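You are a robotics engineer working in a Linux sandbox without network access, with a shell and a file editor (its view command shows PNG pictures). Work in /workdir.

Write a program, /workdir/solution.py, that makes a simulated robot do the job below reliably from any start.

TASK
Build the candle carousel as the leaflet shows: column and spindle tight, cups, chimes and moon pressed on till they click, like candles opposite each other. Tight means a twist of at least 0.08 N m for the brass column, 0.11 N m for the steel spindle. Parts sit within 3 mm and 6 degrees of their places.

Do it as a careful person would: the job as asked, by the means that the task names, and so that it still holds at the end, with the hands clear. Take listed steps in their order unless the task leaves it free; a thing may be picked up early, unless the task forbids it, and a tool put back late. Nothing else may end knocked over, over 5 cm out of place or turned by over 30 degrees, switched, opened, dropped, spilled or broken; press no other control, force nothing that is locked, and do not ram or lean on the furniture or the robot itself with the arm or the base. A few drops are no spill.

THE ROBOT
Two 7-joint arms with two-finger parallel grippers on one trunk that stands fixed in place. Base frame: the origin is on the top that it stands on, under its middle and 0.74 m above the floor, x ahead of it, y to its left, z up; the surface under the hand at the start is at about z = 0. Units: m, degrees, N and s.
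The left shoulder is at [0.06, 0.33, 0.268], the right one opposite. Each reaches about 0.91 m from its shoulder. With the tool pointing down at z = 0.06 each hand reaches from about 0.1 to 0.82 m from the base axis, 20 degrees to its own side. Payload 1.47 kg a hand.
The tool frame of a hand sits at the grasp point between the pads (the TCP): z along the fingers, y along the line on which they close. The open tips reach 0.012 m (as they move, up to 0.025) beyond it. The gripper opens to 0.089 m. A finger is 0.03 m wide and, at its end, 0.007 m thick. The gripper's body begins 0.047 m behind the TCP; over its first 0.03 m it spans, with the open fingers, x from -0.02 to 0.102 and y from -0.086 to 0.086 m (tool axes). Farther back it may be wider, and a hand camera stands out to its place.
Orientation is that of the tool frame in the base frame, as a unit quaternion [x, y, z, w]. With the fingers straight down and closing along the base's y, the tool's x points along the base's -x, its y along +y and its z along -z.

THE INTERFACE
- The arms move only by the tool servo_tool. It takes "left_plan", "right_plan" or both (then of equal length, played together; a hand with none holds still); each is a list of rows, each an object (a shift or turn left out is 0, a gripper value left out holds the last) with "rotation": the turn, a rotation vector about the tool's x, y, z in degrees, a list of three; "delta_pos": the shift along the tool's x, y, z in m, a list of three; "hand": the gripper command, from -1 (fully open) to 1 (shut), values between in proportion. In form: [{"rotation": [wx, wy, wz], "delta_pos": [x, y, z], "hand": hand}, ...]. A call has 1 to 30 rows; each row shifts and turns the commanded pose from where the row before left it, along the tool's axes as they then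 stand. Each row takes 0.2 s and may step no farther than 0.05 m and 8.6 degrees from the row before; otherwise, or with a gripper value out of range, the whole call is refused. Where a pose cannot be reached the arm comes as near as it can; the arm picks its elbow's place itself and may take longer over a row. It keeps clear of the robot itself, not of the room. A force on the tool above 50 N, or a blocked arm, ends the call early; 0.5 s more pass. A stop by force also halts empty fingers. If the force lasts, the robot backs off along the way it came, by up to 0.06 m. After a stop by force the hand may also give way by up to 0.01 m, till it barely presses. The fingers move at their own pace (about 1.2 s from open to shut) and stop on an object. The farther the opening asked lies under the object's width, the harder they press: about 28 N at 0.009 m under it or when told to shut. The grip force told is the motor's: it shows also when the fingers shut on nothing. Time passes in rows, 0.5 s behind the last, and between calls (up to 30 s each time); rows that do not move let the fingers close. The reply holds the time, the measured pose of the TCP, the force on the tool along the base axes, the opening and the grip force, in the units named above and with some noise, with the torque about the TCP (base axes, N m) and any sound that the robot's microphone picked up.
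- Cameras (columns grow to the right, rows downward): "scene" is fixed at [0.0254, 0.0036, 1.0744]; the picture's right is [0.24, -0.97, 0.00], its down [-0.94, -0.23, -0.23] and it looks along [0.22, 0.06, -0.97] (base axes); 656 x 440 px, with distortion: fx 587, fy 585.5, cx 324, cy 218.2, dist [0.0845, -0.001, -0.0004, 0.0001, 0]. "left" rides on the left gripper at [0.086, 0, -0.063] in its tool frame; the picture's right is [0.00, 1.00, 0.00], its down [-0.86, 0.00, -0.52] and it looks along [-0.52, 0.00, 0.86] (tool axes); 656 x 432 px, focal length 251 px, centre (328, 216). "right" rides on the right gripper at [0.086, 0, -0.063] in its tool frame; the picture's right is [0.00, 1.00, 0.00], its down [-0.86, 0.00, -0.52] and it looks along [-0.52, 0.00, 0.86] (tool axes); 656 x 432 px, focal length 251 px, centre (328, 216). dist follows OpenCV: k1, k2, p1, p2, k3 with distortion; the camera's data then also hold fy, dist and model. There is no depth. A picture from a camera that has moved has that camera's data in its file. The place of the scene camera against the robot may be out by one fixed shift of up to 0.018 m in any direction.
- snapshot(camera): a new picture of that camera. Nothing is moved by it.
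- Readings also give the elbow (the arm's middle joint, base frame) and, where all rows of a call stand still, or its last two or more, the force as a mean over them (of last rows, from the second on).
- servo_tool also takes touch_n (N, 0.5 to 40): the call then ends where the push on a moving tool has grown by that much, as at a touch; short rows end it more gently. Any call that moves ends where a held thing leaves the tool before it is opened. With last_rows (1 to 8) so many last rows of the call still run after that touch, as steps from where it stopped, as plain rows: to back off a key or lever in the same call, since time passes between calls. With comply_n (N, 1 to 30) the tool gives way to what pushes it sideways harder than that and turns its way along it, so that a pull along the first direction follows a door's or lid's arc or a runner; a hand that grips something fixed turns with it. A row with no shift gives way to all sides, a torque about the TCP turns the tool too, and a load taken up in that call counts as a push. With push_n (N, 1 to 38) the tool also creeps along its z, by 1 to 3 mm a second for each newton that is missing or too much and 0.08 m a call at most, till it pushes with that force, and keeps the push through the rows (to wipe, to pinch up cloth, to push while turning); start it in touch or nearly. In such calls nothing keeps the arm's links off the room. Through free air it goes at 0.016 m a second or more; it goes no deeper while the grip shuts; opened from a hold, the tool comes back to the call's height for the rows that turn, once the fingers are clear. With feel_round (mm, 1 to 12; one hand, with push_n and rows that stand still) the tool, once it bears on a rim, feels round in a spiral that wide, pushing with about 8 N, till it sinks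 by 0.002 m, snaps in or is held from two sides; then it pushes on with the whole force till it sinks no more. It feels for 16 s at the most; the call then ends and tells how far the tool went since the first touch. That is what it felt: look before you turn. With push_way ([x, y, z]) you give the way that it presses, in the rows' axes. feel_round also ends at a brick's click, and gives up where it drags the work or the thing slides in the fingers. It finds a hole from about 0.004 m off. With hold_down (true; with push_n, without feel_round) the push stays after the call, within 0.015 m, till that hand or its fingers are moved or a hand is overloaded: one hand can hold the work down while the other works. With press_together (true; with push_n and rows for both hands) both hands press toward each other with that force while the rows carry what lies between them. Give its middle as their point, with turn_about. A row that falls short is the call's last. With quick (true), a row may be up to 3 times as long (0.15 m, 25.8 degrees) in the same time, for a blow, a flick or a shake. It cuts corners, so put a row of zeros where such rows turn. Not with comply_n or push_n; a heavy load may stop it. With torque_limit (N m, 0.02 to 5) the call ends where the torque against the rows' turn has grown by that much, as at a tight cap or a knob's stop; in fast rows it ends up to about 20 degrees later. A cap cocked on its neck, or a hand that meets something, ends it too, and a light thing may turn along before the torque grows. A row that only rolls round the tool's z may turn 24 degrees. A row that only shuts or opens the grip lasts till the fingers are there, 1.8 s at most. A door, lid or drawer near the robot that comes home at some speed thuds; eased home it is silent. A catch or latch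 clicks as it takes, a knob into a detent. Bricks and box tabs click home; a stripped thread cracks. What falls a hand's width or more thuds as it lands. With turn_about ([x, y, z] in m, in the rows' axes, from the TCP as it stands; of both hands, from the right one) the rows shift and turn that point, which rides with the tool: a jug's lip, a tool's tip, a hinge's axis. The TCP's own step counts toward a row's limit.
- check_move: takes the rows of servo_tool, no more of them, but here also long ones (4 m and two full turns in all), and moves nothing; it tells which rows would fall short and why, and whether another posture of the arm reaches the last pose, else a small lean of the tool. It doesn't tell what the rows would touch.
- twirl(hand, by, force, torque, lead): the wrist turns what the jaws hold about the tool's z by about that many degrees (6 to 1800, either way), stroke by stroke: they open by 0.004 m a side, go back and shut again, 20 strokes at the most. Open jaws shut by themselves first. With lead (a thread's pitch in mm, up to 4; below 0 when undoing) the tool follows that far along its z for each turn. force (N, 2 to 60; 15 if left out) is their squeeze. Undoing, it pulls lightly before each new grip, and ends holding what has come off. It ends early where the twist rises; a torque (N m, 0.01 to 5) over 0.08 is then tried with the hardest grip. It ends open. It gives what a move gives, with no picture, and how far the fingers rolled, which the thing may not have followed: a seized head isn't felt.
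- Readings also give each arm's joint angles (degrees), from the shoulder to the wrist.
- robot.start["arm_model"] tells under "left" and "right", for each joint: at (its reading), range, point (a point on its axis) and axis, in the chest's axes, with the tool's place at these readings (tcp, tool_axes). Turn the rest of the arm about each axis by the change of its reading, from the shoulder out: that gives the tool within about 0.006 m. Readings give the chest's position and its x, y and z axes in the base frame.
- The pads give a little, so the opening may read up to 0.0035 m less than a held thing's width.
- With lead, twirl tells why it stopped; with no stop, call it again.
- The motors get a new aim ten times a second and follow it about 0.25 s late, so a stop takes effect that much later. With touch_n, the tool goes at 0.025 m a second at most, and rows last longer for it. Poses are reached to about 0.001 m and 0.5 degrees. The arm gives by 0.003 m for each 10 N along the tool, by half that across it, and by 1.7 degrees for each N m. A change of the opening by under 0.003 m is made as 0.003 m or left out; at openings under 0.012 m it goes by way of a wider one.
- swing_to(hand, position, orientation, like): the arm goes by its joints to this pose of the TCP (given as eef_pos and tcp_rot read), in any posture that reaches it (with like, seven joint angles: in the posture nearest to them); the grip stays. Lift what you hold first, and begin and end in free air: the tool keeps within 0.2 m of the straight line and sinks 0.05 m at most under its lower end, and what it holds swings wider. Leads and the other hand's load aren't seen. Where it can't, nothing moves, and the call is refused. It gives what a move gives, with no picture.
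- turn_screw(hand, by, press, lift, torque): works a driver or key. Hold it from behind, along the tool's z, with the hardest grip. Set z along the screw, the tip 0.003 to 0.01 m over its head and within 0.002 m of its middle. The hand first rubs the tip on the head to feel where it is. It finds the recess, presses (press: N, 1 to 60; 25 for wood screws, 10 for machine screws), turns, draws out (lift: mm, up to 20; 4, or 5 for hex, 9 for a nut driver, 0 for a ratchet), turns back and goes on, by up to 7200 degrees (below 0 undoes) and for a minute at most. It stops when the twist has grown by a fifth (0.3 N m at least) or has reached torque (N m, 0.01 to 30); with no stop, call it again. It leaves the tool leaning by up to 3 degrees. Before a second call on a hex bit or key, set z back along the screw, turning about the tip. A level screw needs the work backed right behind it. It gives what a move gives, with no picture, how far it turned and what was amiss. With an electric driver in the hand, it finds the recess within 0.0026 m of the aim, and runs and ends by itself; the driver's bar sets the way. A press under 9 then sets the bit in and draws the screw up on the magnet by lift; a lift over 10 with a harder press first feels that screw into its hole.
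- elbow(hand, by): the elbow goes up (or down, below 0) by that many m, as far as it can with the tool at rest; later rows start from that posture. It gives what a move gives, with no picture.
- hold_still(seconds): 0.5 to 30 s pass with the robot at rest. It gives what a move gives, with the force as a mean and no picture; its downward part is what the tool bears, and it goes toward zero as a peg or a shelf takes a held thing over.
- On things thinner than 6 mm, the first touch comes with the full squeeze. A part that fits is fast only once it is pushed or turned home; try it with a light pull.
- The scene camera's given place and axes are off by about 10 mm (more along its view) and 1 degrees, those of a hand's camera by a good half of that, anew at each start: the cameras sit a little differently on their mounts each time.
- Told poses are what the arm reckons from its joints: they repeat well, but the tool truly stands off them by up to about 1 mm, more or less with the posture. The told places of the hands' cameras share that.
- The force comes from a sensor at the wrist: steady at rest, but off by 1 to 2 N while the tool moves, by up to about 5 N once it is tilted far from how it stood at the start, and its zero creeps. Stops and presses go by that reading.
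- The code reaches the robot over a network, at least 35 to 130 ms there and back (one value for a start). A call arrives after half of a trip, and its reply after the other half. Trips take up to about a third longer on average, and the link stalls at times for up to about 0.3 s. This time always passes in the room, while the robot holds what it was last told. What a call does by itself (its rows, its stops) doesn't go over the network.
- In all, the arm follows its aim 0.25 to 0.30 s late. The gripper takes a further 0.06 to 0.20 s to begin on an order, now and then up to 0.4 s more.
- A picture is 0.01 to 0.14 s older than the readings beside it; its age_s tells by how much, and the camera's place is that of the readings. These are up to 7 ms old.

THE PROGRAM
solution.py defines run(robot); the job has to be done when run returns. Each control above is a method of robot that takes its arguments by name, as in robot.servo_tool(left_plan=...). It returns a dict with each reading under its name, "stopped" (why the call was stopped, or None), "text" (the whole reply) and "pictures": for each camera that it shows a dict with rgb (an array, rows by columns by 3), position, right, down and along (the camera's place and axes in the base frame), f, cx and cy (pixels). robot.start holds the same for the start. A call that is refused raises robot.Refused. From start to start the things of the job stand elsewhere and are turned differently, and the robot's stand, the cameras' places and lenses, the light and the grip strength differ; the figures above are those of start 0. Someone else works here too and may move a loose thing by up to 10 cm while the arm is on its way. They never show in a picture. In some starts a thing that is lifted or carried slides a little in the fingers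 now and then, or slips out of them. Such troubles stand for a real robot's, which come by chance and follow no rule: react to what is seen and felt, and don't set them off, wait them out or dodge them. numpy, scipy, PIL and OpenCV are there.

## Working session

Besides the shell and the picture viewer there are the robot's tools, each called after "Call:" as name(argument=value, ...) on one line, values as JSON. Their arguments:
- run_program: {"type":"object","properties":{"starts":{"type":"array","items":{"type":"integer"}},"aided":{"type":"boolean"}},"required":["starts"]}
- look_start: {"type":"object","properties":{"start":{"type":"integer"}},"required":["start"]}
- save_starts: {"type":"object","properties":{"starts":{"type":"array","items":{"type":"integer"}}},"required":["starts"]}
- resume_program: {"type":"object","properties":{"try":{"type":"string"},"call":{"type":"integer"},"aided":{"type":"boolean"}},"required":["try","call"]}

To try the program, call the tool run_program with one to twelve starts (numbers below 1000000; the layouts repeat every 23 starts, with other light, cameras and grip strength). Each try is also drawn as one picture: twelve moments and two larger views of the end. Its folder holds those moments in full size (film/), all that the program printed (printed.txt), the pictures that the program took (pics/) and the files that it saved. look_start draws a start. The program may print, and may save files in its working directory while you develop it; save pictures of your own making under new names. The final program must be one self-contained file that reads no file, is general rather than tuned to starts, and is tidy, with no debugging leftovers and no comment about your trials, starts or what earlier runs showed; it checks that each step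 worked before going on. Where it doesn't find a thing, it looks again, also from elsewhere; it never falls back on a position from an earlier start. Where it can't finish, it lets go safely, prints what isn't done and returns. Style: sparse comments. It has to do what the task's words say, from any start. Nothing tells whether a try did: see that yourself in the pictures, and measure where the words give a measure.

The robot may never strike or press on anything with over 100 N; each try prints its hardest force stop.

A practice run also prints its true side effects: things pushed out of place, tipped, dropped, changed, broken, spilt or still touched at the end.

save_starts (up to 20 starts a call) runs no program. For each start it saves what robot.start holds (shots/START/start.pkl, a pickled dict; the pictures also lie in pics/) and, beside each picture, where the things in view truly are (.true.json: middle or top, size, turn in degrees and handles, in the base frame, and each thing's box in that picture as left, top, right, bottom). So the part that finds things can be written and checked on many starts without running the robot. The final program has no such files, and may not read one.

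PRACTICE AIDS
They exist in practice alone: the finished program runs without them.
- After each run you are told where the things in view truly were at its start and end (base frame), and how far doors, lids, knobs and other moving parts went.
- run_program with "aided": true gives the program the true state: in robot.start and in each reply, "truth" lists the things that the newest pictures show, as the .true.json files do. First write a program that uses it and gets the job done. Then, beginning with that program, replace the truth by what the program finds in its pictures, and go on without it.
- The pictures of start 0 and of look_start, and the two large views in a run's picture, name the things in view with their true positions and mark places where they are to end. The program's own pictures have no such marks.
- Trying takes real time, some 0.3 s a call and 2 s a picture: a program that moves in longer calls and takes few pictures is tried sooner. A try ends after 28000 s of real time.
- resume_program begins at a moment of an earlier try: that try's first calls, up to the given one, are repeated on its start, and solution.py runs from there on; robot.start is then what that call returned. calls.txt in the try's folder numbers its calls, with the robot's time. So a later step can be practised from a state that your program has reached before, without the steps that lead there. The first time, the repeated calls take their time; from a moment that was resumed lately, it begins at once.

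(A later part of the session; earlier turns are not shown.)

```bash
cd /workdir && cat dev/src/e_fit.py dev/src/f_space.py
```

```text
# ---------------------------------------------------------------- pictures and edge fitting

def adjoint(T):
    R = T[:3, :3]
    return np.block([[R, cross_matrix(T[:3, 3]) @ R], [np.zeros((3, 3)), R]])


def spread(mm, degrees):
    return np.r_[np.broadcast_to(mm, 3) * MM, np.radians(np.broadcast_to(degrees, 3))]


def doubt(mm, degrees, pivot=np.eye(4)):
    """How firmly a pose is known, from its spread along and about the axes of a pivot that is fixed to it."""
    scaled = adjoint(inv(pivot)) / spread(mm, degrees)[:, None]
    return scaled.T @ scaled


class Pose:
    def __init__(self, T=np.eye(4)):
        self.T = T


class Body(Pose):
    def __init__(self, shape, T=np.eye(4)):
        super().__init__(T)
        self.shape = shape

    def middle(self):
        return apply(self.T, self.shape.middle)

    def skin(self, most=9999):
        return apply(self.T, self.shape.skin[::1 + len(self.shape.skin) // most])


def hidden(eye, points, others):
    """Which of the points the others hide from the eye."""
    rays, reach, hid = unit(points - eye), norm(points - eye), np.zeros(len(points), bool)
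    for other in others:
        to_middle = other.middle() - eye
        near = ~hid & (norm(to_middle - (rays @ to_middle)[:, None] * rays) < other.shape.radius)
        near &= reach > norm(to_middle) - other.shape.radius
        if near.any():
            back = inv(other.T)
            hid[near] = other.shape.crossing(apply(back, eye), apply(back, points[near])) < 0.995
    return hid


class View:
    """One picture; mount corrects the told place of the camera on its hand, error that of the hand."""

    def __init__(self, picture, mount):
        self.rgb = cv2.GaussianBlur(picture["rgb"].astype(np.float32), (0, 0), 0.6)
        axes = np.c_[picture["right"], picture["down"], picture["along"]]
        self.told = frame(Rotation.from_matrix(axes).as_matrix(), picture["position"])
        self.f, self.centre = picture["f"], np.array([picture["cx"], picture["cy"]]) - 0.5
        self.size = np.array(self.rgb.shape[1::-1])
        self.mount, self.error = mount, Pose()
        self.gripper, self.fingers, self.screens, self.masks = None, [], [], {}

    def camera(self, riding=False):
        return self.told @ self.mount.T if riding else self.told @ self.mount.T @ self.error.T

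    def eye(self):
        return self.camera()[:3, 3]

    def pixels(self, local):
        return local[..., :2] / np.maximum(local[..., 2:], 1e-3) * self.f + self.centre

    def project(self, points):
        return self.pixels(apply(inv(self.camera()), points))

    def within(self, uv, margin=3):
        return ((uv > margin) & (uv < self.size - 1 - margin)).all(-1)

    def ground(self, uv, z):
        """Where the pixels' rays meet the level z."""
        C = self.camera()
        rays = np.c_[(np.atleast_2d(uv) - self.centre) / self.f, np.ones(np.size(uv) // 2)] @ C[:3, :3].T
        return C[:3, 3] + rays * (z - C[2, 3]) / np.minimum(rays[:, 2:], -1e-3)

    def sample(self, uv, image=None):
        uv = uv.astype(np.float32)
        return cv2.remap(self.rgb if image is None else image, uv[..., 0], uv[..., 1], cv2.INTER_LINEAR,
                         borderMode=cv2.BORDER_REPLICATE)

    def streaks(self):
        """Sharp edges, however faint, as a blurred field of their doubled directions; soft shadows are left out."""
        light = np.log(self.rgb + 25)
        light -= cv2.GaussianBlur(light, (0, 0), 3)
        x, y = (cv2.Sobel(light, -1, *order) / 8 for order in ((1, 0), (0, 1)))
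        field = cv2.GaussianBlur(np.dstack([(x * x - y * y).mean(2), (2 * x * y).mean(2), (x * x + y * y).mean(2)]), (0, 0), 1)
        return cv2.GaussianBlur(field[..., :2] / (field[..., 2:] + 0.008 ** 2), (0, 0), 1.5)

    def covered(self, others):
        """Pixels in which the robot or the others hide the table."""
        key = tuple(others)
        if key not in self.masks:
            uv = np.stack(np.meshgrid(*(np.arange(4, n, 8) for n in self.size)), -1)
            hid = hidden(self.eye(), self.ground(uv.reshape(-1, 2), 0.002), [self.gripper, *self.screens, *others])
            self.masks[key] = cv2.dilate(hid.reshape(uv.shape[:2]).astype(np.uint8), np.ones((3, 3), np.uint8))
        return cv2.resize(self.masks[key] * np.uint8(255), tuple(self.size)) > 200

    def contour(self, body, others=(), most=260):
        T = inv(self.camera()) @ body.T
        if T[2, 3] + body.shape.radius < 0.02:
            return np.zeros(0, int), np.zeros(0)
        index, trust = body.shape.contour(inv(T)[:3, 3], most)
        local = apply(T, body.shape.at[index])
        seen = self.within(self.pixels(local)) & (local[:, 2] > 0.02)
        index, trust = index[seen], trust[seen]
        others = [o for o in (*self.fingers, *self.screens, *others) if o is not body]
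        seen = ~hidden(self.eye(), apply(body.T, body.shape.at[index]), others)
        return index[seen], trust[seen]

    def lines(self, body, index):
        """The samples in the camera's frame, their pixels and the outward normals there."""
        T = inv(self.camera(body in self.fingers)) @ body.T
        local = apply(T, body.shape.at[index])
        uv = self.pixels(local)
        run = unit(self.pixels(local + 1e-4 * body.shape.tangent[index] @ T[:3, :3].T) - uv)
        out = self.pixels(local + 1e-4 * body.shape.out[index] @ T[:3, :3].T) - uv
        normal = run[:, ::-1] * (1, -1)
        return local, uv, normal * np.where((normal * out).sum(1, keepdims=True) < 0, -1, 1)

    def profile(self, uv, normal, reach, tone):
        """The offsets and contrasts of the edges across each sample, in steps of half a pixel."""
        steps = np.arange(-np.ceil(reach) - 1.5, np.ceil(reach) + 1.6, 0.5)
        line = uv[:, None] + steps[:, None] * normal[:, None]
        side = normal[:, None, ::-1] * (1, -1)
        colour = (self.sample(line) + self.sample(line + side) + self.sample(line - side)) / 3
        change = colour[:, 2:] - colour[:, :-2]
        slope, level = norm(change), colour[:, 1:-1] + 25
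        relative = change / level
        contrast = np.sqrt(relative.mean(2) ** 2 + 9 * relative.var(2))
        contrast[change.sum(2) * tone[:, None] > 0] = 0
        before, here, after = slope[:, :-2], slope[:, 1:-1], slope[:, 2:]
        offset = steps[2:-2] + 0.25 * np.clip((before - after) / np.minimum(before - 2 * here + after, -1e-6), -1, 1)
        return offset, contrast[:, 1:-1] * ((here >= before) & (here > after))

    def edges(self, uv, normal, reach, tone):
        """Offset and strength of the likeliest edge across each sample."""
        offset, contrast = self.profile(uv, normal, reach, tone)
        merit = strength_of(contrast) * (1 + 0.15 * np.log(contrast + 1e-3)) * np.exp(-0.7 * (offset / reach) ** 2)
        best = np.arange(len(uv)), merit.argmax(1)
        return offset[best], strength_of(contrast[best])

    def likeness(self, body, others, most=0.004):
        """How well the body's outline lies on edges (0 to 1) when it may be shifted by up to most."""
        index, trust = self.contour(body, others)
        if len(index) < 6:
            return 0.0
        _, uv, normal = self.lines(body, index)
        scale = self.f / norm(body.middle() - self.eye())
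        shifts = np.stack(np.meshgrid(*[np.linspace(-most, most, 21)] * 2), -1).reshape(-1, 2)
        shifts = shifts[norm(shifts) <= most]
        contrast = self.profile(uv, normal, most * scale + 1, body.shape.tones(index, trust))[1]
        lying = cv2.GaussianBlur(strength_of(contrast), (7, 1), 1.3) * 3.2
        across = np.rint((lying.shape[1] - 1) / 2 + 2 * scale * shifts @ normal.T).astype(int)
        return np.max(lying[np.arange(len(uv)), across] @ trust * (1 - 0.15 * (norm(shifts) / most) ** 2)) / (20 + trust.sum())


def strength_of(contrast):
    return contrast ** 2 / (contrast ** 2 + 0.05 ** 2)


def fit(sights, doubts, others=(), reaches=(6, 4, 3, 2, 1.5, 1.5), most=260):
    """Moves the poses that are in doubt until the bodies' edges lie on those in the views; sights are (view, body)."""
    free, first = list(doubts), [pose.T for pose in doubts]
    bodies = list(dict.fromkeys([*others, *(b for v, b in sights if b not in v.fingers)]))
    for reach in reaches:
        matches = []
        for view, body in sights:
            index, trust = view.contour(body, bodies, most)
            if len(index) > 5:
                _, uv, normal = view.lines(body, index)
                offset, strength = view.edges(uv, normal, reach, body.shape.tones(index, trust))
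                weight = strength * trust * min(1, 60 / len(index))
                matches.append((view, body, index, uv + offset[:, None] * normal, normal, weight, trust > 0.5))
        for _ in range(2):
            H = block_diag(*doubts.values())
            g = H @ np.concatenate([untwist(inv(pose.T) @ T) for pose, T in zip(free, first)])
            for view, body, index, found, normal, weight, outer in matches:
                riding = body in view.fingers
                T = inv(view.camera(riding)) @ body.T
                local = apply(T, body.shape.at[index])
                miss = ((found - view.pixels(local)) * normal).sum(1)
                a = view.f / local[:, 2:] * np.c_[normal, -(normal * local[:, :2]).sum(1) / local[:, 2]]
                J, links = np.c_[a, np.cross(local, a)], np.zeros((6, len(g)))
                for pose, link in ((body, adjoint(T)), (view.mount, -np.eye(6)), (view.error, -np.eye(6) * (not riding))):
                    if pose in free:
                        links[:, 6 * free.index(pose):6 * free.index(pose) + 6] = link
                w = weight / (0.35 * reach) ** 2 / (1 + (miss / (0.45 * reach)) ** 2)
                # An outline may look a little wider or narrower than it is, which tells nothing of its distance.
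                swell, blur = w * outer, 0.35 + 0.15 * MM * view.f / local[:, 2].mean()
                weighted = links.T @ (J.T * w - np.outer(swell @ J, swell) / (swell.sum() + blur ** -2))
                H += weighted @ J @ links
                g += weighted @ miss
            for pose, step in zip(free, np.linalg.solve(H, g).reshape(-1, 6)):
                pose.T = pose.T @ twist(step)


def agreement(view, body, others=(), tolerance=0.8):
    """How much of the body's outline lies on edges in the view (0 to 1), and how long it is in samples."""
    index, trust = view.contour(body, others)
    index, trust = index[trust > 0.5], trust[trust > 0.5]
    if len(index) < 6:
        return 0.0, 0
    _, uv, normal = view.lines(body, index)
    offset, strength = view.edges(uv, normal, 2 * tolerance, body.shape.tones(index, trust))
    rare = np.exp(8 * (normal @ normal.T - 1)).sum(1) ** -0.7
    return float(np.average(strength * np.exp(-0.5 * (offset / tolerance) ** 2), weights=rare)), len(index)


def rating(views, body, others=(), tolerance=0.8):
    """How well the body's outline lies on edges in the views (0 to 1), and how many full views that rests on."""
    found = np.array([agreement(view, body, others, tolerance) for view in views]).reshape(-1, 2)
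    reach = np.array([norm(view.eye() - body.middle()) for view in views])
    weight = np.minimum(1, found[:, 1] / 50) * np.minimum(1, 0.3 / reach) ** 2
    return found[:, 0] @ weight / (weight.sum() + 1e-9), weight.sum()


# ---------------------------------------------------------------- keeping clear

GRIPPER_MARGIN = np.array([0.6, 0.6, 1, 1, 2, 2, 2, 2, 2, 2, 5, 5, 6, 6, 6]) * MM
TOOL_BALLS = np.array([(0, 0, -0.11, 0.056), (0, 0.055, -0.06, 0.035), (0, -0.055, -0.06, 0.035), (0, 0, -0.01, 0.05),
                       (0.092, 0, -0.088, 0.026)])
FAR, ROOMY = 0.05, 0.014

Way = collections.namedtuple("Way", "cost poses postures")


class Space:
    """What one hand has to keep clear of, with the other arm as it is or in a posture to come.

    The methods give the room to spare, up to FAR.
    """

    def __init__(self, hand, skip=(), extra=(), other_q=None, other_opening=None):
        cell, other = hand.cell, hand.other
        self.hand, self.arm = hand, hand.arm
        other_q = other.q if other_q is None else other_q
        gripper = Body(gripper_shape(round((other_opening or other.opening) / MM)), other.arm.pose(other_q)[0])
        fixtures = [*cell.fixtures, *extra]
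        self.points = np.vstack([b.skin() for b in (*cell.parts, *fixtures, gripper) if b not in skip and b is not hand.held])
        self.tree = cKDTree(self.points[np.unique(np.floor(self.points / 0.008) @ (1, 1e3, 1e6), return_index=True)[1]])
        self.balls = np.vstack([other.arm.balls(other_q)[0], self.arm.shoulder - np.outer(np.arange(7) * 0.04, EZ)])
        self.radii, self.unreachable = np.r_[BALL_RADIUS, [0.05] * 7], []
        self.planes = np.vstack([b.shape.planes @ inv(b.T) for b in fixtures])
        starts = np.cumsum([0] + [len(b.shape.planes) for b in fixtures])
        self.first = np.concatenate([b.shape.first + start for b, start in zip(fixtures, starts)])

    def over_fixtures(self, points):
        return outside(self.planes, self.first, points).min(-1)

    def around(self, shape, T, margin):
        back = inv(T)
        local = apply(back, self.points)
        local = local[((local > shape.corners.min(0) - FAR / 2) & (local < shape.corners.max(0) + FAR / 2)).all(1)]
        corner_margin = np.repeat(np.broadcast_to(margin, len(shape.pieces)), [len(p) for p in shape.pieces])
        return min((shape.depth(local) - margin).min(initial=FAR / 2),
                   (shape.depth(apply(back, self.balls)).min(1) - self.radii).min() - 0.012,
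                   (self.over_fixtures(apply(T, shape.corners)) - corner_margin).min())

    def tool(self, T, opening, load=None):
        """load is a body in the tool's frame."""
        spare = self.around(gripper_shape(round(opening / MM)), T, GRIPPER_MARGIN)
        return spare if load is None or spare < 0 else min(spare, self.around(load.shape, T @ load.T, 0.5 * MM))

    def sweep(self, poses, opening, load=None, enough=0.0):
        spare = self.tool(poses[0], opening, load)
        for A, B in zip(poses, poses[1:]):
            for T in steps(A, B, 0.008, 5):
                if spare < enough:
                    return spare
                spare = min(spare, self.tool(T, opening, load))
        return spare

    def links(self, q):
        balls = self.arm.balls(q)
        moving, radius = balls[:, BALL_LINK > 1], BALL_RADIUS[BALL_LINK > 1]
        gaps = [np.minimum(self.tree.query(moving, distance_upper_bound=0.12)[0], self.over_fixtures(moving)) - radius - 0.01,
                (norm(moving[:, :, None] - self.balls[:-7]) - BALL_RADIUS).min(2) - radius - 0.015]
        T = self.arm.pose(q)
        tool = TOOL_BALLS[:, :3] @ T[:, :3, :3].transpose(0, 2, 1) + T[:, None, :3, 3]
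        for far_end, radii, last_link in ((tool, TOOL_BALLS[:, 3], 4), (balls[:, 26:], BALL_RADIUS[26:], 2)):
            near_end = BALL_LINK <= last_link
            gaps.append((norm(far_end[:, :, None] - balls[:, None, near_end]) - BALL_RADIUS[near_end]).min(2) - radii)
        return np.hstack(gaps).min(1).clip(max=FAR)

    def at_least(self, poses, opening, load):
        """A quick lower bound on the tool's room in many poses."""
        pieces = gripper_shape(round(opening / MM)).pieces + ([load.skin()] if load else [])
        centres = np.array([(piece.min(0) + piece.max(0)) / 2 for piece in pieces])
        radii = np.array([norm(piece - centre).max() for piece, centre in zip(pieces, centres)])
        balls = centres @ poses[:, :3, :3].transpose(0, 2, 1) + poses[:, None, :3, 3]
        gaps = np.minimum(self.tree.query(balls, distance_upper_bound=0.14)[0], self.over_fixtures(balls))
        gaps = np.minimum(gaps, (norm(balls[:, :, None] - self.balls) - self.radii).min(2))
        return (gaps - radii).min(1) - 0.012

    def swing(self, a, b, opening, load):
        """Whether the joints can go straight from a to b; near either end it may be as tight as that end is."""
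        coarse = self.arm.pose(np.linspace(a, b, 9))
        length = norm(np.diff(coarse[:, :3, 3], axis=0)).sum() + 0.002 * np.abs(b - a).max()
        path = np.linspace(a, b, int(length / 0.014) + 2)
        links, poses = self.links(path), self.arm.pose(path)
        if (links < np.minimum(0.004, min(links[0], links[-1]) - 0.002)).any():
            return False
        gone, bound = np.linspace(0, length, len(path)), self.at_least(poses, opening, load)
        ends = [ROOMY if bound[i] > ROOMY else self.tool(poses[i], opening, load) for i in (0, -1)]
        needed = np.minimum(ROOMY, np.minimum(ends[0] + 0.1 * gone, ends[1] + 0.1 * gone[::-1]) - 0.002)
        return all(self.tool(poses[i], opening, load) >= needed[i] for i in np.argsort(bound) if bound[i] < needed[i])

    def route(self, goals, opening, load, effort):
        """Postures that lead to one of the goals: trees grow from both ends until they meet."""
        rng, arm = self.hand.cell.rng, self.arm

        def free(a, b):
            return self.swing(a, b, opening, load)

        def sprout(q, first):
            T = arm.pose(q)[0]
            by = (0.07 * EZ, -0.08 * T[:3, 2], 0.16 * EZ)[first] if first < 3 else rng.normal((0, 0, 0.03), 0.06)
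            new, reached = arm.solve(moved(T, by), q[None])
            if not reached[0] or first > 2 and rng.random() < 0.5:
                home = (0, -40, 0, 125, 0, 80, q[6]) - q
                new = q[None] + rng.random() * (0.6 * home + rng.normal(size=7) * (35, 20, 25, 25, 40, 30, 70))
            T = arm.pose(new)[0]
            tame = first < 3 or arm.room(new[0]) > 12 and T[2, 3] < 0.58 and T[2, 2] < 0.3 and abs(new[0, 2]) < 100
            if tame and arm.room(new[0]) > 5 and self.links(new)[0] > 0.006 and self.tool(T, opening, load) > ROOMY:
                return new[0] if free(q, new[0]) else None
            return None

        def shortened(route):
            ahead = next(i for i in range(len(route) - 1, 0, -1) if i == 1 or free(route[0], route[i]))
            return [route[ahead]] + (shortened(route[ahead:]) if ahead < len(route) - 1 else [])

        for goal in goals:
            if free(self.hand.q, goal):
                return [goal]
        trees = [[self.hand.q]], [[goal] for goal in goals]
        for earlier in self.hand.trail[:-6:-1]:
            if not free(trees[0][-1][-1], earlier):
                break
            trees[0].append([*trees[0][-1], earlier])
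            for goal in goals:
                if free(earlier, goal):
                    return shortened([*trees[0][-1], goal])
        for number in range(effort):
            mine, theirs = trees[number % 2], trees[1 - number % 2]
            branch = mine[0 if number < 6 else rng.integers(len(mine))]
            if (new := sprout(branch[-1], number // 2)) is not None:
                mine.append([*branch, new])
                for other in sorted(theirs, key=lambda other: norm(other[-1] - new))[:3]:
                    if free(new, other[-1]):
                        route = [*branch, new, *other[::-1]]
                        return shortened(route[::-1] if number % 2 else route)
        return None

    def way(self, poses, opening, load=None, above=0.0, margin=0.003):
        """How the tool can come down on the first pose from a safe height and follow the others, if it can."""
        if any(np.abs(T - poses[0])[:3].max(0) @ (1, 1, 1, 10) < 0.4 for T in self.unreachable):
            return None
        bottom = apply(poses[0], gripper_shape(round(opening / MM)).corners)[:, 2].min()
        if load:
            bottom = min(bottom, apply(poses[0] @ load.T, load.shape.corners)[:, 2].min())
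        high = moved(poses[0], max(0, max(above, self.hand.cell.level()) + 0.008 - bottom) * EZ)
        if self.sweep([poses[0], high], opening, load, margin) < margin:
            return None
        postures, cost = self.tracks(self.arm.postures(high, self.hand.q), [high, *poses])
        if not len(postures):
            self.unreachable.append(poses[0])
            return None
        return Way(cost.min(), [high, *poses], postures[np.argsort(cost)])

    def tracks(self, postures, poses):
        """Those of the postures from which the arm can follow the poses, and their costs."""
        paths = self.arm.follow(postures, poses)
        paths = paths[~np.isnan(paths).any((1, 2))]
        for shunned in self.hand.shunned:
            paths = paths[np.abs(paths - shunned)[..., :6].max(2).min(1) > 12]
        spare = self.links(paths.reshape(-1, 7)).reshape(paths.shape[:2]).min(1)
        cost = self.arm.awkwardness(paths.reshape(-1, 7)).reshape(paths.shape[:2]).max(1)
        cost += np.abs(paths[:, 0] - self.hand.q).max(1) / 200 + np.maximum(0, 0.03 - spare) / 0.02
        return paths[spare > 0.004, 0], cost[spare > 0.004]
```

```bash
cd /workdir && cat dev/src/i_scene.py dev/src/j_grasp.py
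```

```text
# ---------------------------------------------------------------- what is where

def slab(xs, ys, zs, spacing=400):
    return Body(Solid([block(xs, ys, zs)], spacing))


def easel(T, half):
    return Body(Solid([np.vstack([block((-1, 260), (-half, half), (0,)), block((145, 150), (-half, half), (260,))])], 30), T)


def side_wall(y):
    return Body(slab((-900, 900), (0, 500), (0, 1500)).shape, shift(y=y))


def back_wall(x):
    return Body(slab((0, 500), (-900, 900), (0, 1500)).shape, shift(x))


def merit_of(part):
    return part.merit


def view_doubts(views, mm):
    return {view.error: doubt(mm, 0.12) for view in views}


class Part(Body):
    """A part that is fitted has a host, and a seat in the host's frame."""

    def __init__(self, kind, T, shape=None):
        super().__init__(shape or shape_of(kind), T)
        self.kind, self.merit, self.host, self.seat = kind, 0.0, None, None

    def doubt(self, mm, tilt, yaw):
        return doubt(mm, (tilt, tilt, yaw if self.shape.turned else 1e-3), shift(*self.shape.middle))


class Scene:
    def __init__(self):
        self.parts, self.boards, self.base, self.misses = [], [], None, []
        self.room = [slab((-300, 900), (-900, 900), (-50, 0)), slab((-120, 85), (-60, 60), (0, 135), 12),
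                     slab((-110, 25), (-30, 30), (0, 900), 40)]
        self.wall, self.back, self.leaflet = side_wall(0.45), back_wall(0.66), easel(shift(0.46), 400)
        self.clutter = [slab((100, 550), (-500, 455), (0, 110), 60)]

    @property
    def fixtures(self):
        return [*self.room, self.wall, self.back, self.leaflet, *self.boards, *self.clutter]

    def solids(self, *without):
        return [body for body in (*self.boards, self.leaflet, *self.parts) if body not in without]

    def fitted(self, kind):
        return [part for part in self.parts if part.kind == kind and (part.host or part is self.base)]

    def loose(self, kind):
        return [part for part in self.parts if part.kind == kind and not part.host]

    def missing(self):
        return [kind for kind, (_, count, _) in KINDS.items() if sum(part.kind == kind for part in self.parts) < count]

    def unfitted(self):
        return [kind for kind in JOINTS for _ in range(KINDS[kind][1] - len(self.fitted(kind)))]

    def carousel(self):
        return [part for part in self.parts if part.host or part is self.base]

    def level(self):
        """The height that no loose part reaches, wherever it is put."""
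        return 0.018 + max([0.05] + [2 * shape_of(kind).middle[2] for kind in self.unfitted()])

    def top(self):
        return max(part.skin()[:, 2].max() for part in self.carousel())

    def floor(self, points):
        """Height of the surface under each point."""
        height = np.zeros(points.shape[:-1])
        for board in self.boards:
            height[(np.abs(apply(inv(board.T), points)[..., :2]) < (0.145, 0.12)).all(-1)] = 0.018
        if self.base:
            height[norm(points[..., :2] - self.base.T[:2, 3]) < 0.075] = 0.014
        return height

    def openness(self, points, part):
        """How far the points lie, seen from above, from the other parts, the boards' edges and the robot."""
        rims = [body.skin() for body in (*self.solids(part), *self.room[1:])]
        rims += [circle(0.065, 0, 0.06, y) for y in (-0.33, 0.33)]
        return cKDTree(np.vstack(rims)[:, :2]).query(points[..., :2])[0]

    def seats(self, kind):
        """The places still free for a kind of part, as hosts and poses on them."""
        joint = JOINTS[kind]
        hosts = self.fitted(joint.host)
        if joint.host == "cup":
            bar = inv(self.fitted("bar")[0].T)
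            hosts = [cup for cup in hosts if (np.prod(apply(bar, cup.T[:3, 3])[:2]) > 0) == (kind == "purple candle")]
        spots = [turn(EZ, bearing) @ shift(joint.radius * MM, 0, joint.level * MM) for bearing in joint.bearings]
        return [(host, spot) for host in hosts for spot in spots
                if not any(part.host is host and norm(part.seat[:3, 3] - spot[:3, 3]) < 0.006 for part in self.parts)]

    def attach(self, part, host, seat):
        sag = turn(EY, 2.6 * (part.kind == "vane"))
        part.host, part.seat = host, seat @ sag if part.shape.turned else shift(*seat[:3, 3])
        self.parts.append(self.parts.pop(self.parts.index(part)))
        self.settle()

    def detach(self, part):
        part.host = None
        for rider in self.parts:
            if rider.host is part:
                self.detach(rider)

    def settle(self):
        for part in self.parts:
            if part.host:
                part.T = part.host.T @ part.seat

    def keep_turn(self, part):
        """Takes over how the bar or the hub is seen to be turned on its seat."""
        seen = inv(part.host.T) @ part.T if part.host else None
        if part.kind == "bar":
            part.seat = upright(part.seat[:3, 3], yaw_of(seen))
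        if part.kind == "hub":
            part.seat = frame(seen[:3, :3], apply(part.seat, HUB_PIVOT) - seen[:3, :3] @ HUB_PIVOT)

    def locate_wall(self, views):
        """The side wall is where wood on the table meets paler plaster above it."""
        search, ys = Search(views, "paper"), np.arange(0.42, 0.85, 0.004)
        foot = np.stack(np.meshgrid(np.linspace(0.15, 0.7, 24), ys, [0.0]), -1)[:, :, 0]
        steps = [search.tint(i, foot + 0.012 * EZ) - search.tint(i, foot - 0.012 * EY) for i in range(len(views))]
        steps = np.clip(np.hstack(steps), -0.3, 0.8)
        step = np.nansum(steps, 1) / (np.isfinite(steps).sum(1) + 10)
        if step.max() > 0.2:
            self.wall = side_wall(ys[step > 0.8 * step.max()].mean() - 0.018)

    def locate_base(self, views):
        search = Search(views, "black", [self.leaflet])
        base = Part("base", search.standing(shape_of("base"), (0.12, 0.52), (-0.3, 0.25))[0])
        fit([(view, base) for view in views], {base: doubt((8, 8, 0.01), 0.01)}, reaches=(6, 4, 3))
        search, yaws = Search(views, "brass"), np.arange(0, 90, 1.5)
        pins = np.array([apply(base.T @ turn(EZ, yaw + 45), circle(0.058, 0.019, n=4)) for yaw in yaws])
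        glint = np.hstack([search.tint(i, pins) for i in range(len(views))])
        base.T = base.T @ turn(EZ, yaws[np.nansum(np.abs(glint - np.nanmedian(glint)).clip(max=1), 1).argmax()])
        return base

    def locate_fixtures(self, views):
        """Finds the base, the boards and the leaflet, and with them where the cameras truly sit."""
        base, pine, paper = self.locate_base(views), Search(views, "pine"), Search(views, "paper")
        things = [Body(shape_of("board"), pine.standing(shape_of("board"), (0.2, 0.47), ys)[0])
                  for ys in ((0.03, 0.5), (-0.55, -0.05))]
        things += [Body(shape_of("leaflet"), paper.standing(shape_of("leaflet"), (0.42, 0.62), (-0.3, 0.3))[0]), base]
        doubts = {thing: doubt((10, 10, 0.2), (0.03, 0.03, 3)) for thing in things}
        doubts.update({view.mount: doubt(6, 0.7) for view in views})
        fit([(view, thing) for view in views for thing in (*things, *view.fingers)], {**doubts, **view_doubts(views, 0.3)},
            reaches=(9, 6, 4, 3, 2, 1.5), most=140)
        if min(rating(views, thing)[0] for thing in things) < 0.55:
            return False
        self.boards = [Body(Solid([block((-145, 145), (-120, 120), (0, 18))], 12), thing.T) for thing in things[:2]]
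        self.leaflet, self.base, self.clutter, self.parts = easel(things[2].T, 213), base, [], [base]
        self.back = back_wall(self.leaflet.T[0, 3] + 0.185)
        return True

    def judge(self, search, kind, shape, T):
        """A part of the kind fitted to the views from T, with its merit; that is less where the fingers have missed it."""
        part, others = Part(kind, T, shape), self.solids()
        fit([(view, part) for view in search.views], {part: part.doubt((4, 4, 2), 6, 6)}, others, (4, 2.5, 1.5), 140)
        merit, weight = rating(search.views, part, others)
        gap = abs(hovering(shape, part.T[None], self.floor)[0])
        part.merit = merit * min(1, search.parted(part, others) / 0.5) * weight / (weight + 0.2)
        part.merit += 0.03 * (tilt_of(part.T) < 8) - min(0.1, 20 * max(0, gap - 0.002))
        part.merit -= 0.1 * sum(miss.kind == kind and norm(miss.middle() - part.middle()) < 0.006
                                and angle(miss.T[:3, 2], part.T[:3, 2]) < 20 for miss in self.misses)
        return part

    def match(self, search, kinds, seed, known=None):
        """The likeliest part at the seed; one that is known already is also tried turned about."""
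        tries = [(kind, *guess) for kind in kinds for guess in search.lying(kind, seed, self.floor, 2 if known else 1)]
        if known:
            tries += [(known.kind, shape_of(known.kind), T) for T in search.spun(shape_of(known.kind), known.T)]
        best = max([*(self.judge(search, *guess) for guess in tries), *[known] * bool(known)], key=merit_of, default=None)
        if best and best.merit > 0.4 and best is not known and best.shape is shape_of(best.kind):
            over = jogged(best.T[None], best.shape.skin.mean(0), np.r_[0, 0, 0, np.pi * best.T[:3, 0]][None])[0]
            best = max(best, self.judge(search, best.kind, best.shape, over), key=merit_of)
        return best

    def taken(self, points):
        """Whether a good share of the points lies in a part that is known."""
        return any(np.mean(part.shape.depth(apply(inv(part.T), points)).min(-1) < 0.004) > 0.35
                   for part in self.parts if part is not self.base)

    def searching(self, views, material):
        return Search(views, material, [self.leaflet, self.wall, self.back, *self.room[1:]])

    def identify(self, views):
        """Looks in the views for every part that is missing."""
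        def wanted(seed):
            return [kind for kind in self.missing() if material in KINDS[kind][0] and not self.taken(seed)]

        def accept(part, least):
            if part.merit > least and part.kind in self.missing() and not self.taken(part.skin()):
                self.parts.append(part)

        for material in dict.fromkeys(material for kind in self.missing() for material in KINDS[kind][0].split()):
            search, doubtful = self.searching(views, material), []
            for seed in search.seeds(self.floor, (-0.03, self.back.T[0, 3] - 0.04), (-0.6, self.wall.T[1, 3]))[:60]:
                part = self.match(search.near(seed), wanted(seed), seed)
                if part:
                    accept(part, 0.66)
                    doubtful.append([seed, part])
            for most in (6, 3, 3):
                doubtful = sorted((pair for pair in doubtful if wanted(pair[0])), key=lambda pair: -pair[1].merit)
                for pair in doubtful[:most]:
                    seed, part = pair
                    if kinds := wanted(seed):
                        pair[1] = self.match(search.near(seed), kinds, seed, part if part.kind in kinds else None) or part
                        accept(pair[1], 0.62)
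            for part in sorted((pair[1] for pair in doubtful), key=lambda part: -part.merit - 0.12 * (tilt_of(part.T) < 8)):
                accept(part, 0.38)


# ---------------------------------------------------------------- how parts are held and joined (sizes in mm)

# A part goes on its host at a level, at a radius and at one of the bearings, turned by any multiple of yaw.
# It first meets the host at the height clear over its seat, and has entered once it is lower than mouth.
Joint = collections.namedtuple("Joint", "host level radius bearings yaw clear mouth click torque", defaults=(False, 0))
JOINTS = {
    "column": Joint("base", 14, 0, [0], 30, 10.6, 6.5, torque=0.08),
    "bar": Joint("column", 75, 0, [1.5], 90, 23.5, 10),  # Tightening the spindle drags it back by about that much.
    "spindle": Joint("column", 88.8, 0, [0], 30, 9.7, 7.6, torque=0.11),
    "chime": Joint("bar", 7.2, 41, [0, 180], 15, 11, 7, click=True),
    "cup": Joint("base", 14, 58, [45, 135, 225, 315], 15, 9.5, 6, click=True),
    "purple candle": Joint("cup", 13, 0, [0], 15, 14.5, 11),
    "white candle": Joint("cup", 13, 0, [0], 15, 14.5, 11),
    "hub": Joint("spindle", 55.4, 0, [0], 30, 17, 12.5),
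    "vane": Joint("hub", 20.7, 18.8, [0, 72, 144, 216, 288], 360, 12.5, 10),
    "moon": Joint("hub", 21.7, 0, [0], 20, 11.6, 7, click=True),
}
HUB_PIVOT = np.array([0, 0, 0.0177])

# Where the fingers can close on a part: the middle, the axis (r for any radius), the width, and how far past
# the middle the tips may reach.
PINCHES = {
    "column": [((0, 0, z), "r", 17.7, (2, 5)) for z in (12, 28, 55)],
    "bar": [((0, 0, 6.7), "z", 13.5, (2, 6)), ((0, 0, 9), "y", 17.6, (0, 5)),
            *(((x, 0, 3.4), axis, width, (0, 2.4)) for x in (-24, 24) for axis, width in (("y", 11.2), ("z", 6.7))),
            *(((x, 0, z), axis, width, (0, 2.4)) for x in (-41, 41)
              for z, axis, width in ((3.4, "y", 11.2), (13, "x", 4.8), (8.85, "z", 17.7)))],
    "spindle": [((0, 0, z), "r", 16.1, (2, 5)) for z in (8, 25)],
    "chime": [((0, 0, 22), "r", 12.3, (2, 4.5)), ((0, 0, 2), "r", 33.5, (1, 5))],
    "cup": [((0, 0, z), "r", width, (2, 4.5)) for z, width in ((21, 19.2), (5.5, 16.9), (12, 32))],
    "candle": [((0, 0, z), "r", 12.8, (2, 4.5)) for z in (20, 45, 75)],
    "hub": [((0, 0, 28), "r", 6, (2, 4.5)), ((0, 0, 5), "r", 51.8, (2, 6))],
    "vane": [*(((x, 0, 6.75), "blade", 1.4, (-8, -4, 1)) for x in (42, 56)), ((8, 0, 6.5), "z", 13, (0, 2)),
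             ((0, 0, -8.5), "x", 5.6, (1, 4)), ((0, 0, -8.5), "y", 5.8, (1, 4)), ((5.2, 0, 11), "x", 15.8, (1.8,)),
             ((5, 0, 7), "y", 5.8, (1, 4))],
    "moon": [((0, 0, 7), "r", 13.7, (2, 4.5)), ((-7, 0, 33), "y", 3.5, (0, 6))],
}

# The grasps in which a part can be fitted: middle, axis and width, the tool's lean, offset and depth, and a cost.
HOLDS = {
    "column": [((0, 0, 62), "r", 17.7, 0, 0, 11, 0)],
    "bar": [*(((0, 0, 7.5), "y", 17.6, lean, offset, depth, cost) for lean, offset, depth, cost in
              ((0, 0, 5.5, 0), (0, 9, 5.5, 0.3), (0, -9, 5.5, 0.3), (20, -4, 2, 0.6), (-20, 4, 2, 0.6))),
            *(((x, 0, 4), "y", 11.2, 0, 0, 2.8, 1) for x in (27, -27))],
    "spindle": [((0, 0, 29), "r", 16.1, 0, 0, 11, 0)],
    "chime": [((0, 0, 22), "r", 12.3, 0, 0, 5.6, 0)],
    "cup": [((0, 0, 21), "r", 19.2, 0, 5, 6.9, 0), ((0, 0, 21), "r", 19.2, 0, 9, 6.9, 0.7)],
    "candle": [((0, 0, 83), "r", 12.8, 0, 0, 11, 0)],
    "hub": [((0, 0, 28), "r", 6, 0, 0, 5.4, 0)],
    "vane": [((5, 0, 9), "y", 5.8, 30, -10.6, 4.4, 0), ((5, 0, 9), "y", 5.8, -27, 2.9, 1.2, 0),
             *(((5.2, 0, 11), "x", 15.8, -28, offset, 1.8, 2) for offset in (0, 9, -9))],
    "moon": [((-7, 0, 30), "y", 3.5, 0, 7, 13.4, 0)],
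}
CLOSING = {"x": [turn(EZ, 90)], "y": [np.eye(4)], "z": [turn(EX, 90)], "blade": [turn(EX, 118)],
           "r": [turn(EZ, a) for a in range(0, 360, 15)]}


class Grasp:
    """The tool in a part's frame; grasps of one family differ only by a turn about the part's axis."""

    def __init__(self, centre, attitude, width, offset, depth, flip, cost, family=None):
        self.centre, self.width, self.cost, self.family = np.array(centre) * MM, width * MM, cost, family
        self.wide, self.loose = max(self.width + 0.01, 0.014), max(self.width + 0.008, 0.0135)
        place = shift(offset * MM, 0, tip_of(self.width) - depth * MM)
        self.T = shift(*self.centre) @ attitude @ place @ np.diag([flip, flip, 1, 1]) @ DOWN

    def fits(self, shape):
        """Whether the fingers can come in and close without meeting the rest of the part."""
        local = apply(inv(self.T), shape.skin)
        shut, wide = gripper_shape(round(self.width / MM + 2)), gripper_shape(round(self.wide / MM))
        return shut.depth(local).min() > 0 and min(wide.depth(local + back * EZ).min() for back in (0, 0.02)) > MM

    def doubt(self, mm, degrees):
        """A held part can slide along the pads and turn between them, and hardly otherwise."""
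        return doubt((mm, 0.25, mm), (0.7, degrees, 0.7), frame(self.T[:3, :3], self.centre))


@functools.cache
def holds_of(kind):
    return [Grasp(centre, closing @ turn(EY, lean), width, offset, depth, flip, cost, (number, flip))
            for number, (centre, axis, width, lean, offset, depth, cost) in enumerate(HOLDS[kind.split()[-1]])
            for closing in CLOSING[axis] for flip in (1, -1)]


def pinches_of(part):
    """All grasps from above on the part as it lies."""
    up, grasps = part.T[2, :3], []
    level = np.degrees(np.arctan2(up[1], up[0]))
    for centre, axis, width, depths in PINCHES[part.kind.split()[-1]]:
        spins = range(0, 180, 30) if abs(up[2]) > 0.85 else (0, -20, 20)
        for closing in [turn(EZ, level + spin) for spin in spins] if axis == "r" else CLOSING[axis]:
            for attitude in (closing @ turn(EY, lean) for lean in range(0, 360, 15)):
                if up @ attitude[:3, 2] > 0.55:
                    grasps += [Grasp(centre, attitude, width, offset, depth, flip, abs(offset) / 40 + (max(depths) - depth) / 10)
                               for offset in (-11, 0, 11) for depth in depths for flip in (1, -1)]
    return grasps


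def clearance(a, b):
    """The room between two bodies."""
    return min(one.shape.depth(apply(inv(one.T), two.skin())).min() for one, two in ((a, b), (b, a)))


def cramped(spare, enough=0.005):
    return 2 * max(0, 1 - spare / enough)


def cheapest(options, tries):
    """The cheapest of the first few options, each of which begins with its cost."""
    return min(itertools.islice(options, tries), key=lambda option: option[0], default=None)


def ranked(options):
    return sorted(options, key=lambda option: option[0])
```

```bash
cd /workdir && ls dev dev/ex* 2>/dev/null; cat dev/mock.sh; wc -l dev/mock*.py dev/ev.py dev/build.py; cat dev/build.py; cat dev/ev.py
```

```text
dev/exlib.py

dev:
ba0.py
ba1.py
ba2.py
build.py
data.py
det.sh
diag.py
dims.py
ed.py
ev.py
ex
exlib.py
ins.py
lib.py
mdbg.py
mock.py
mock.sh
off.py
p0.pkl
sheet.py
show.py
src
src_old
sv.py
t1.py
t2.py
t3.py
t_arm.py
t_c.py
t_close.py
t_col.py
t_det.py
t_fix.py
t_kin.py
t_m.py
t_meas.py
t_p.py
t_r.py
t_w.py
v
vdet.py
vdet2.py

dev/ex:
dbg.py
e1.py
e2.py
h.py
pk.py
export OMP_NUM_THREADS=1; cd /workdir; (timeout 540 python3 -u dev/mock.py "${1:-[0,1,2,3,4,6,7]}" > /tmp/a.txt 2>&1 & timeout 540 python3 -u dev/mock.py "${2:-[10,13,14,16,17,19,20,22]}" > /tmp/b.txt 2>&1; wait); cat /tmp/a.txt /tmp/b.txt | grep -v '^GAVE' | uniq -c | sed -e 's/chi\/r chi\/r cup\/l cup\/l cup\/l cup\/l pur\/l pur\/l whi\/l whi\/l/../; s/survey\[9, 8\] col\/l roll... //; s/spi\/l roll... //' | cut -c1-260
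  81 dev/mock.py
  11 dev/ev.py
   4 dev/build.py
  96 total
import glob,sys
src=''.join(open(f).read() for f in sorted(glob.glob('/workdir/dev/src/*.py')))
for n in sys.argv[1:]: src+='\n\n'+(n+'\n' if '=' in n else open('/workdir/dev/ex/%s.py'%n).read())
compile(src,'solution.py','exec'); open('/workdir/solution.py','w').write(src); print(len(src.splitlines()),'lines')
exec(open('/workdir/dev/lib.py').read())
exec(open('/workdir/dev/ex/pk.py').read())
def out(ims,cols=4): sheet(ims,'/workdir/dev/v/a.png',cols=cols)
_load=load
def load(pat,robot=None):
    c,a,k=_load(pat,robot)
    cell=c if isinstance(c,Scene) else c.cell
    if not hasattr(cell,'back'): cell.back=back_wall(cell.leaflet.T[0,3]+0.185)
    cell.__dict__.setdefault('misses',[])
    for h in cell.hands.values(): h.__dict__.setdefault('shunned',[])
    return c,a,k
```

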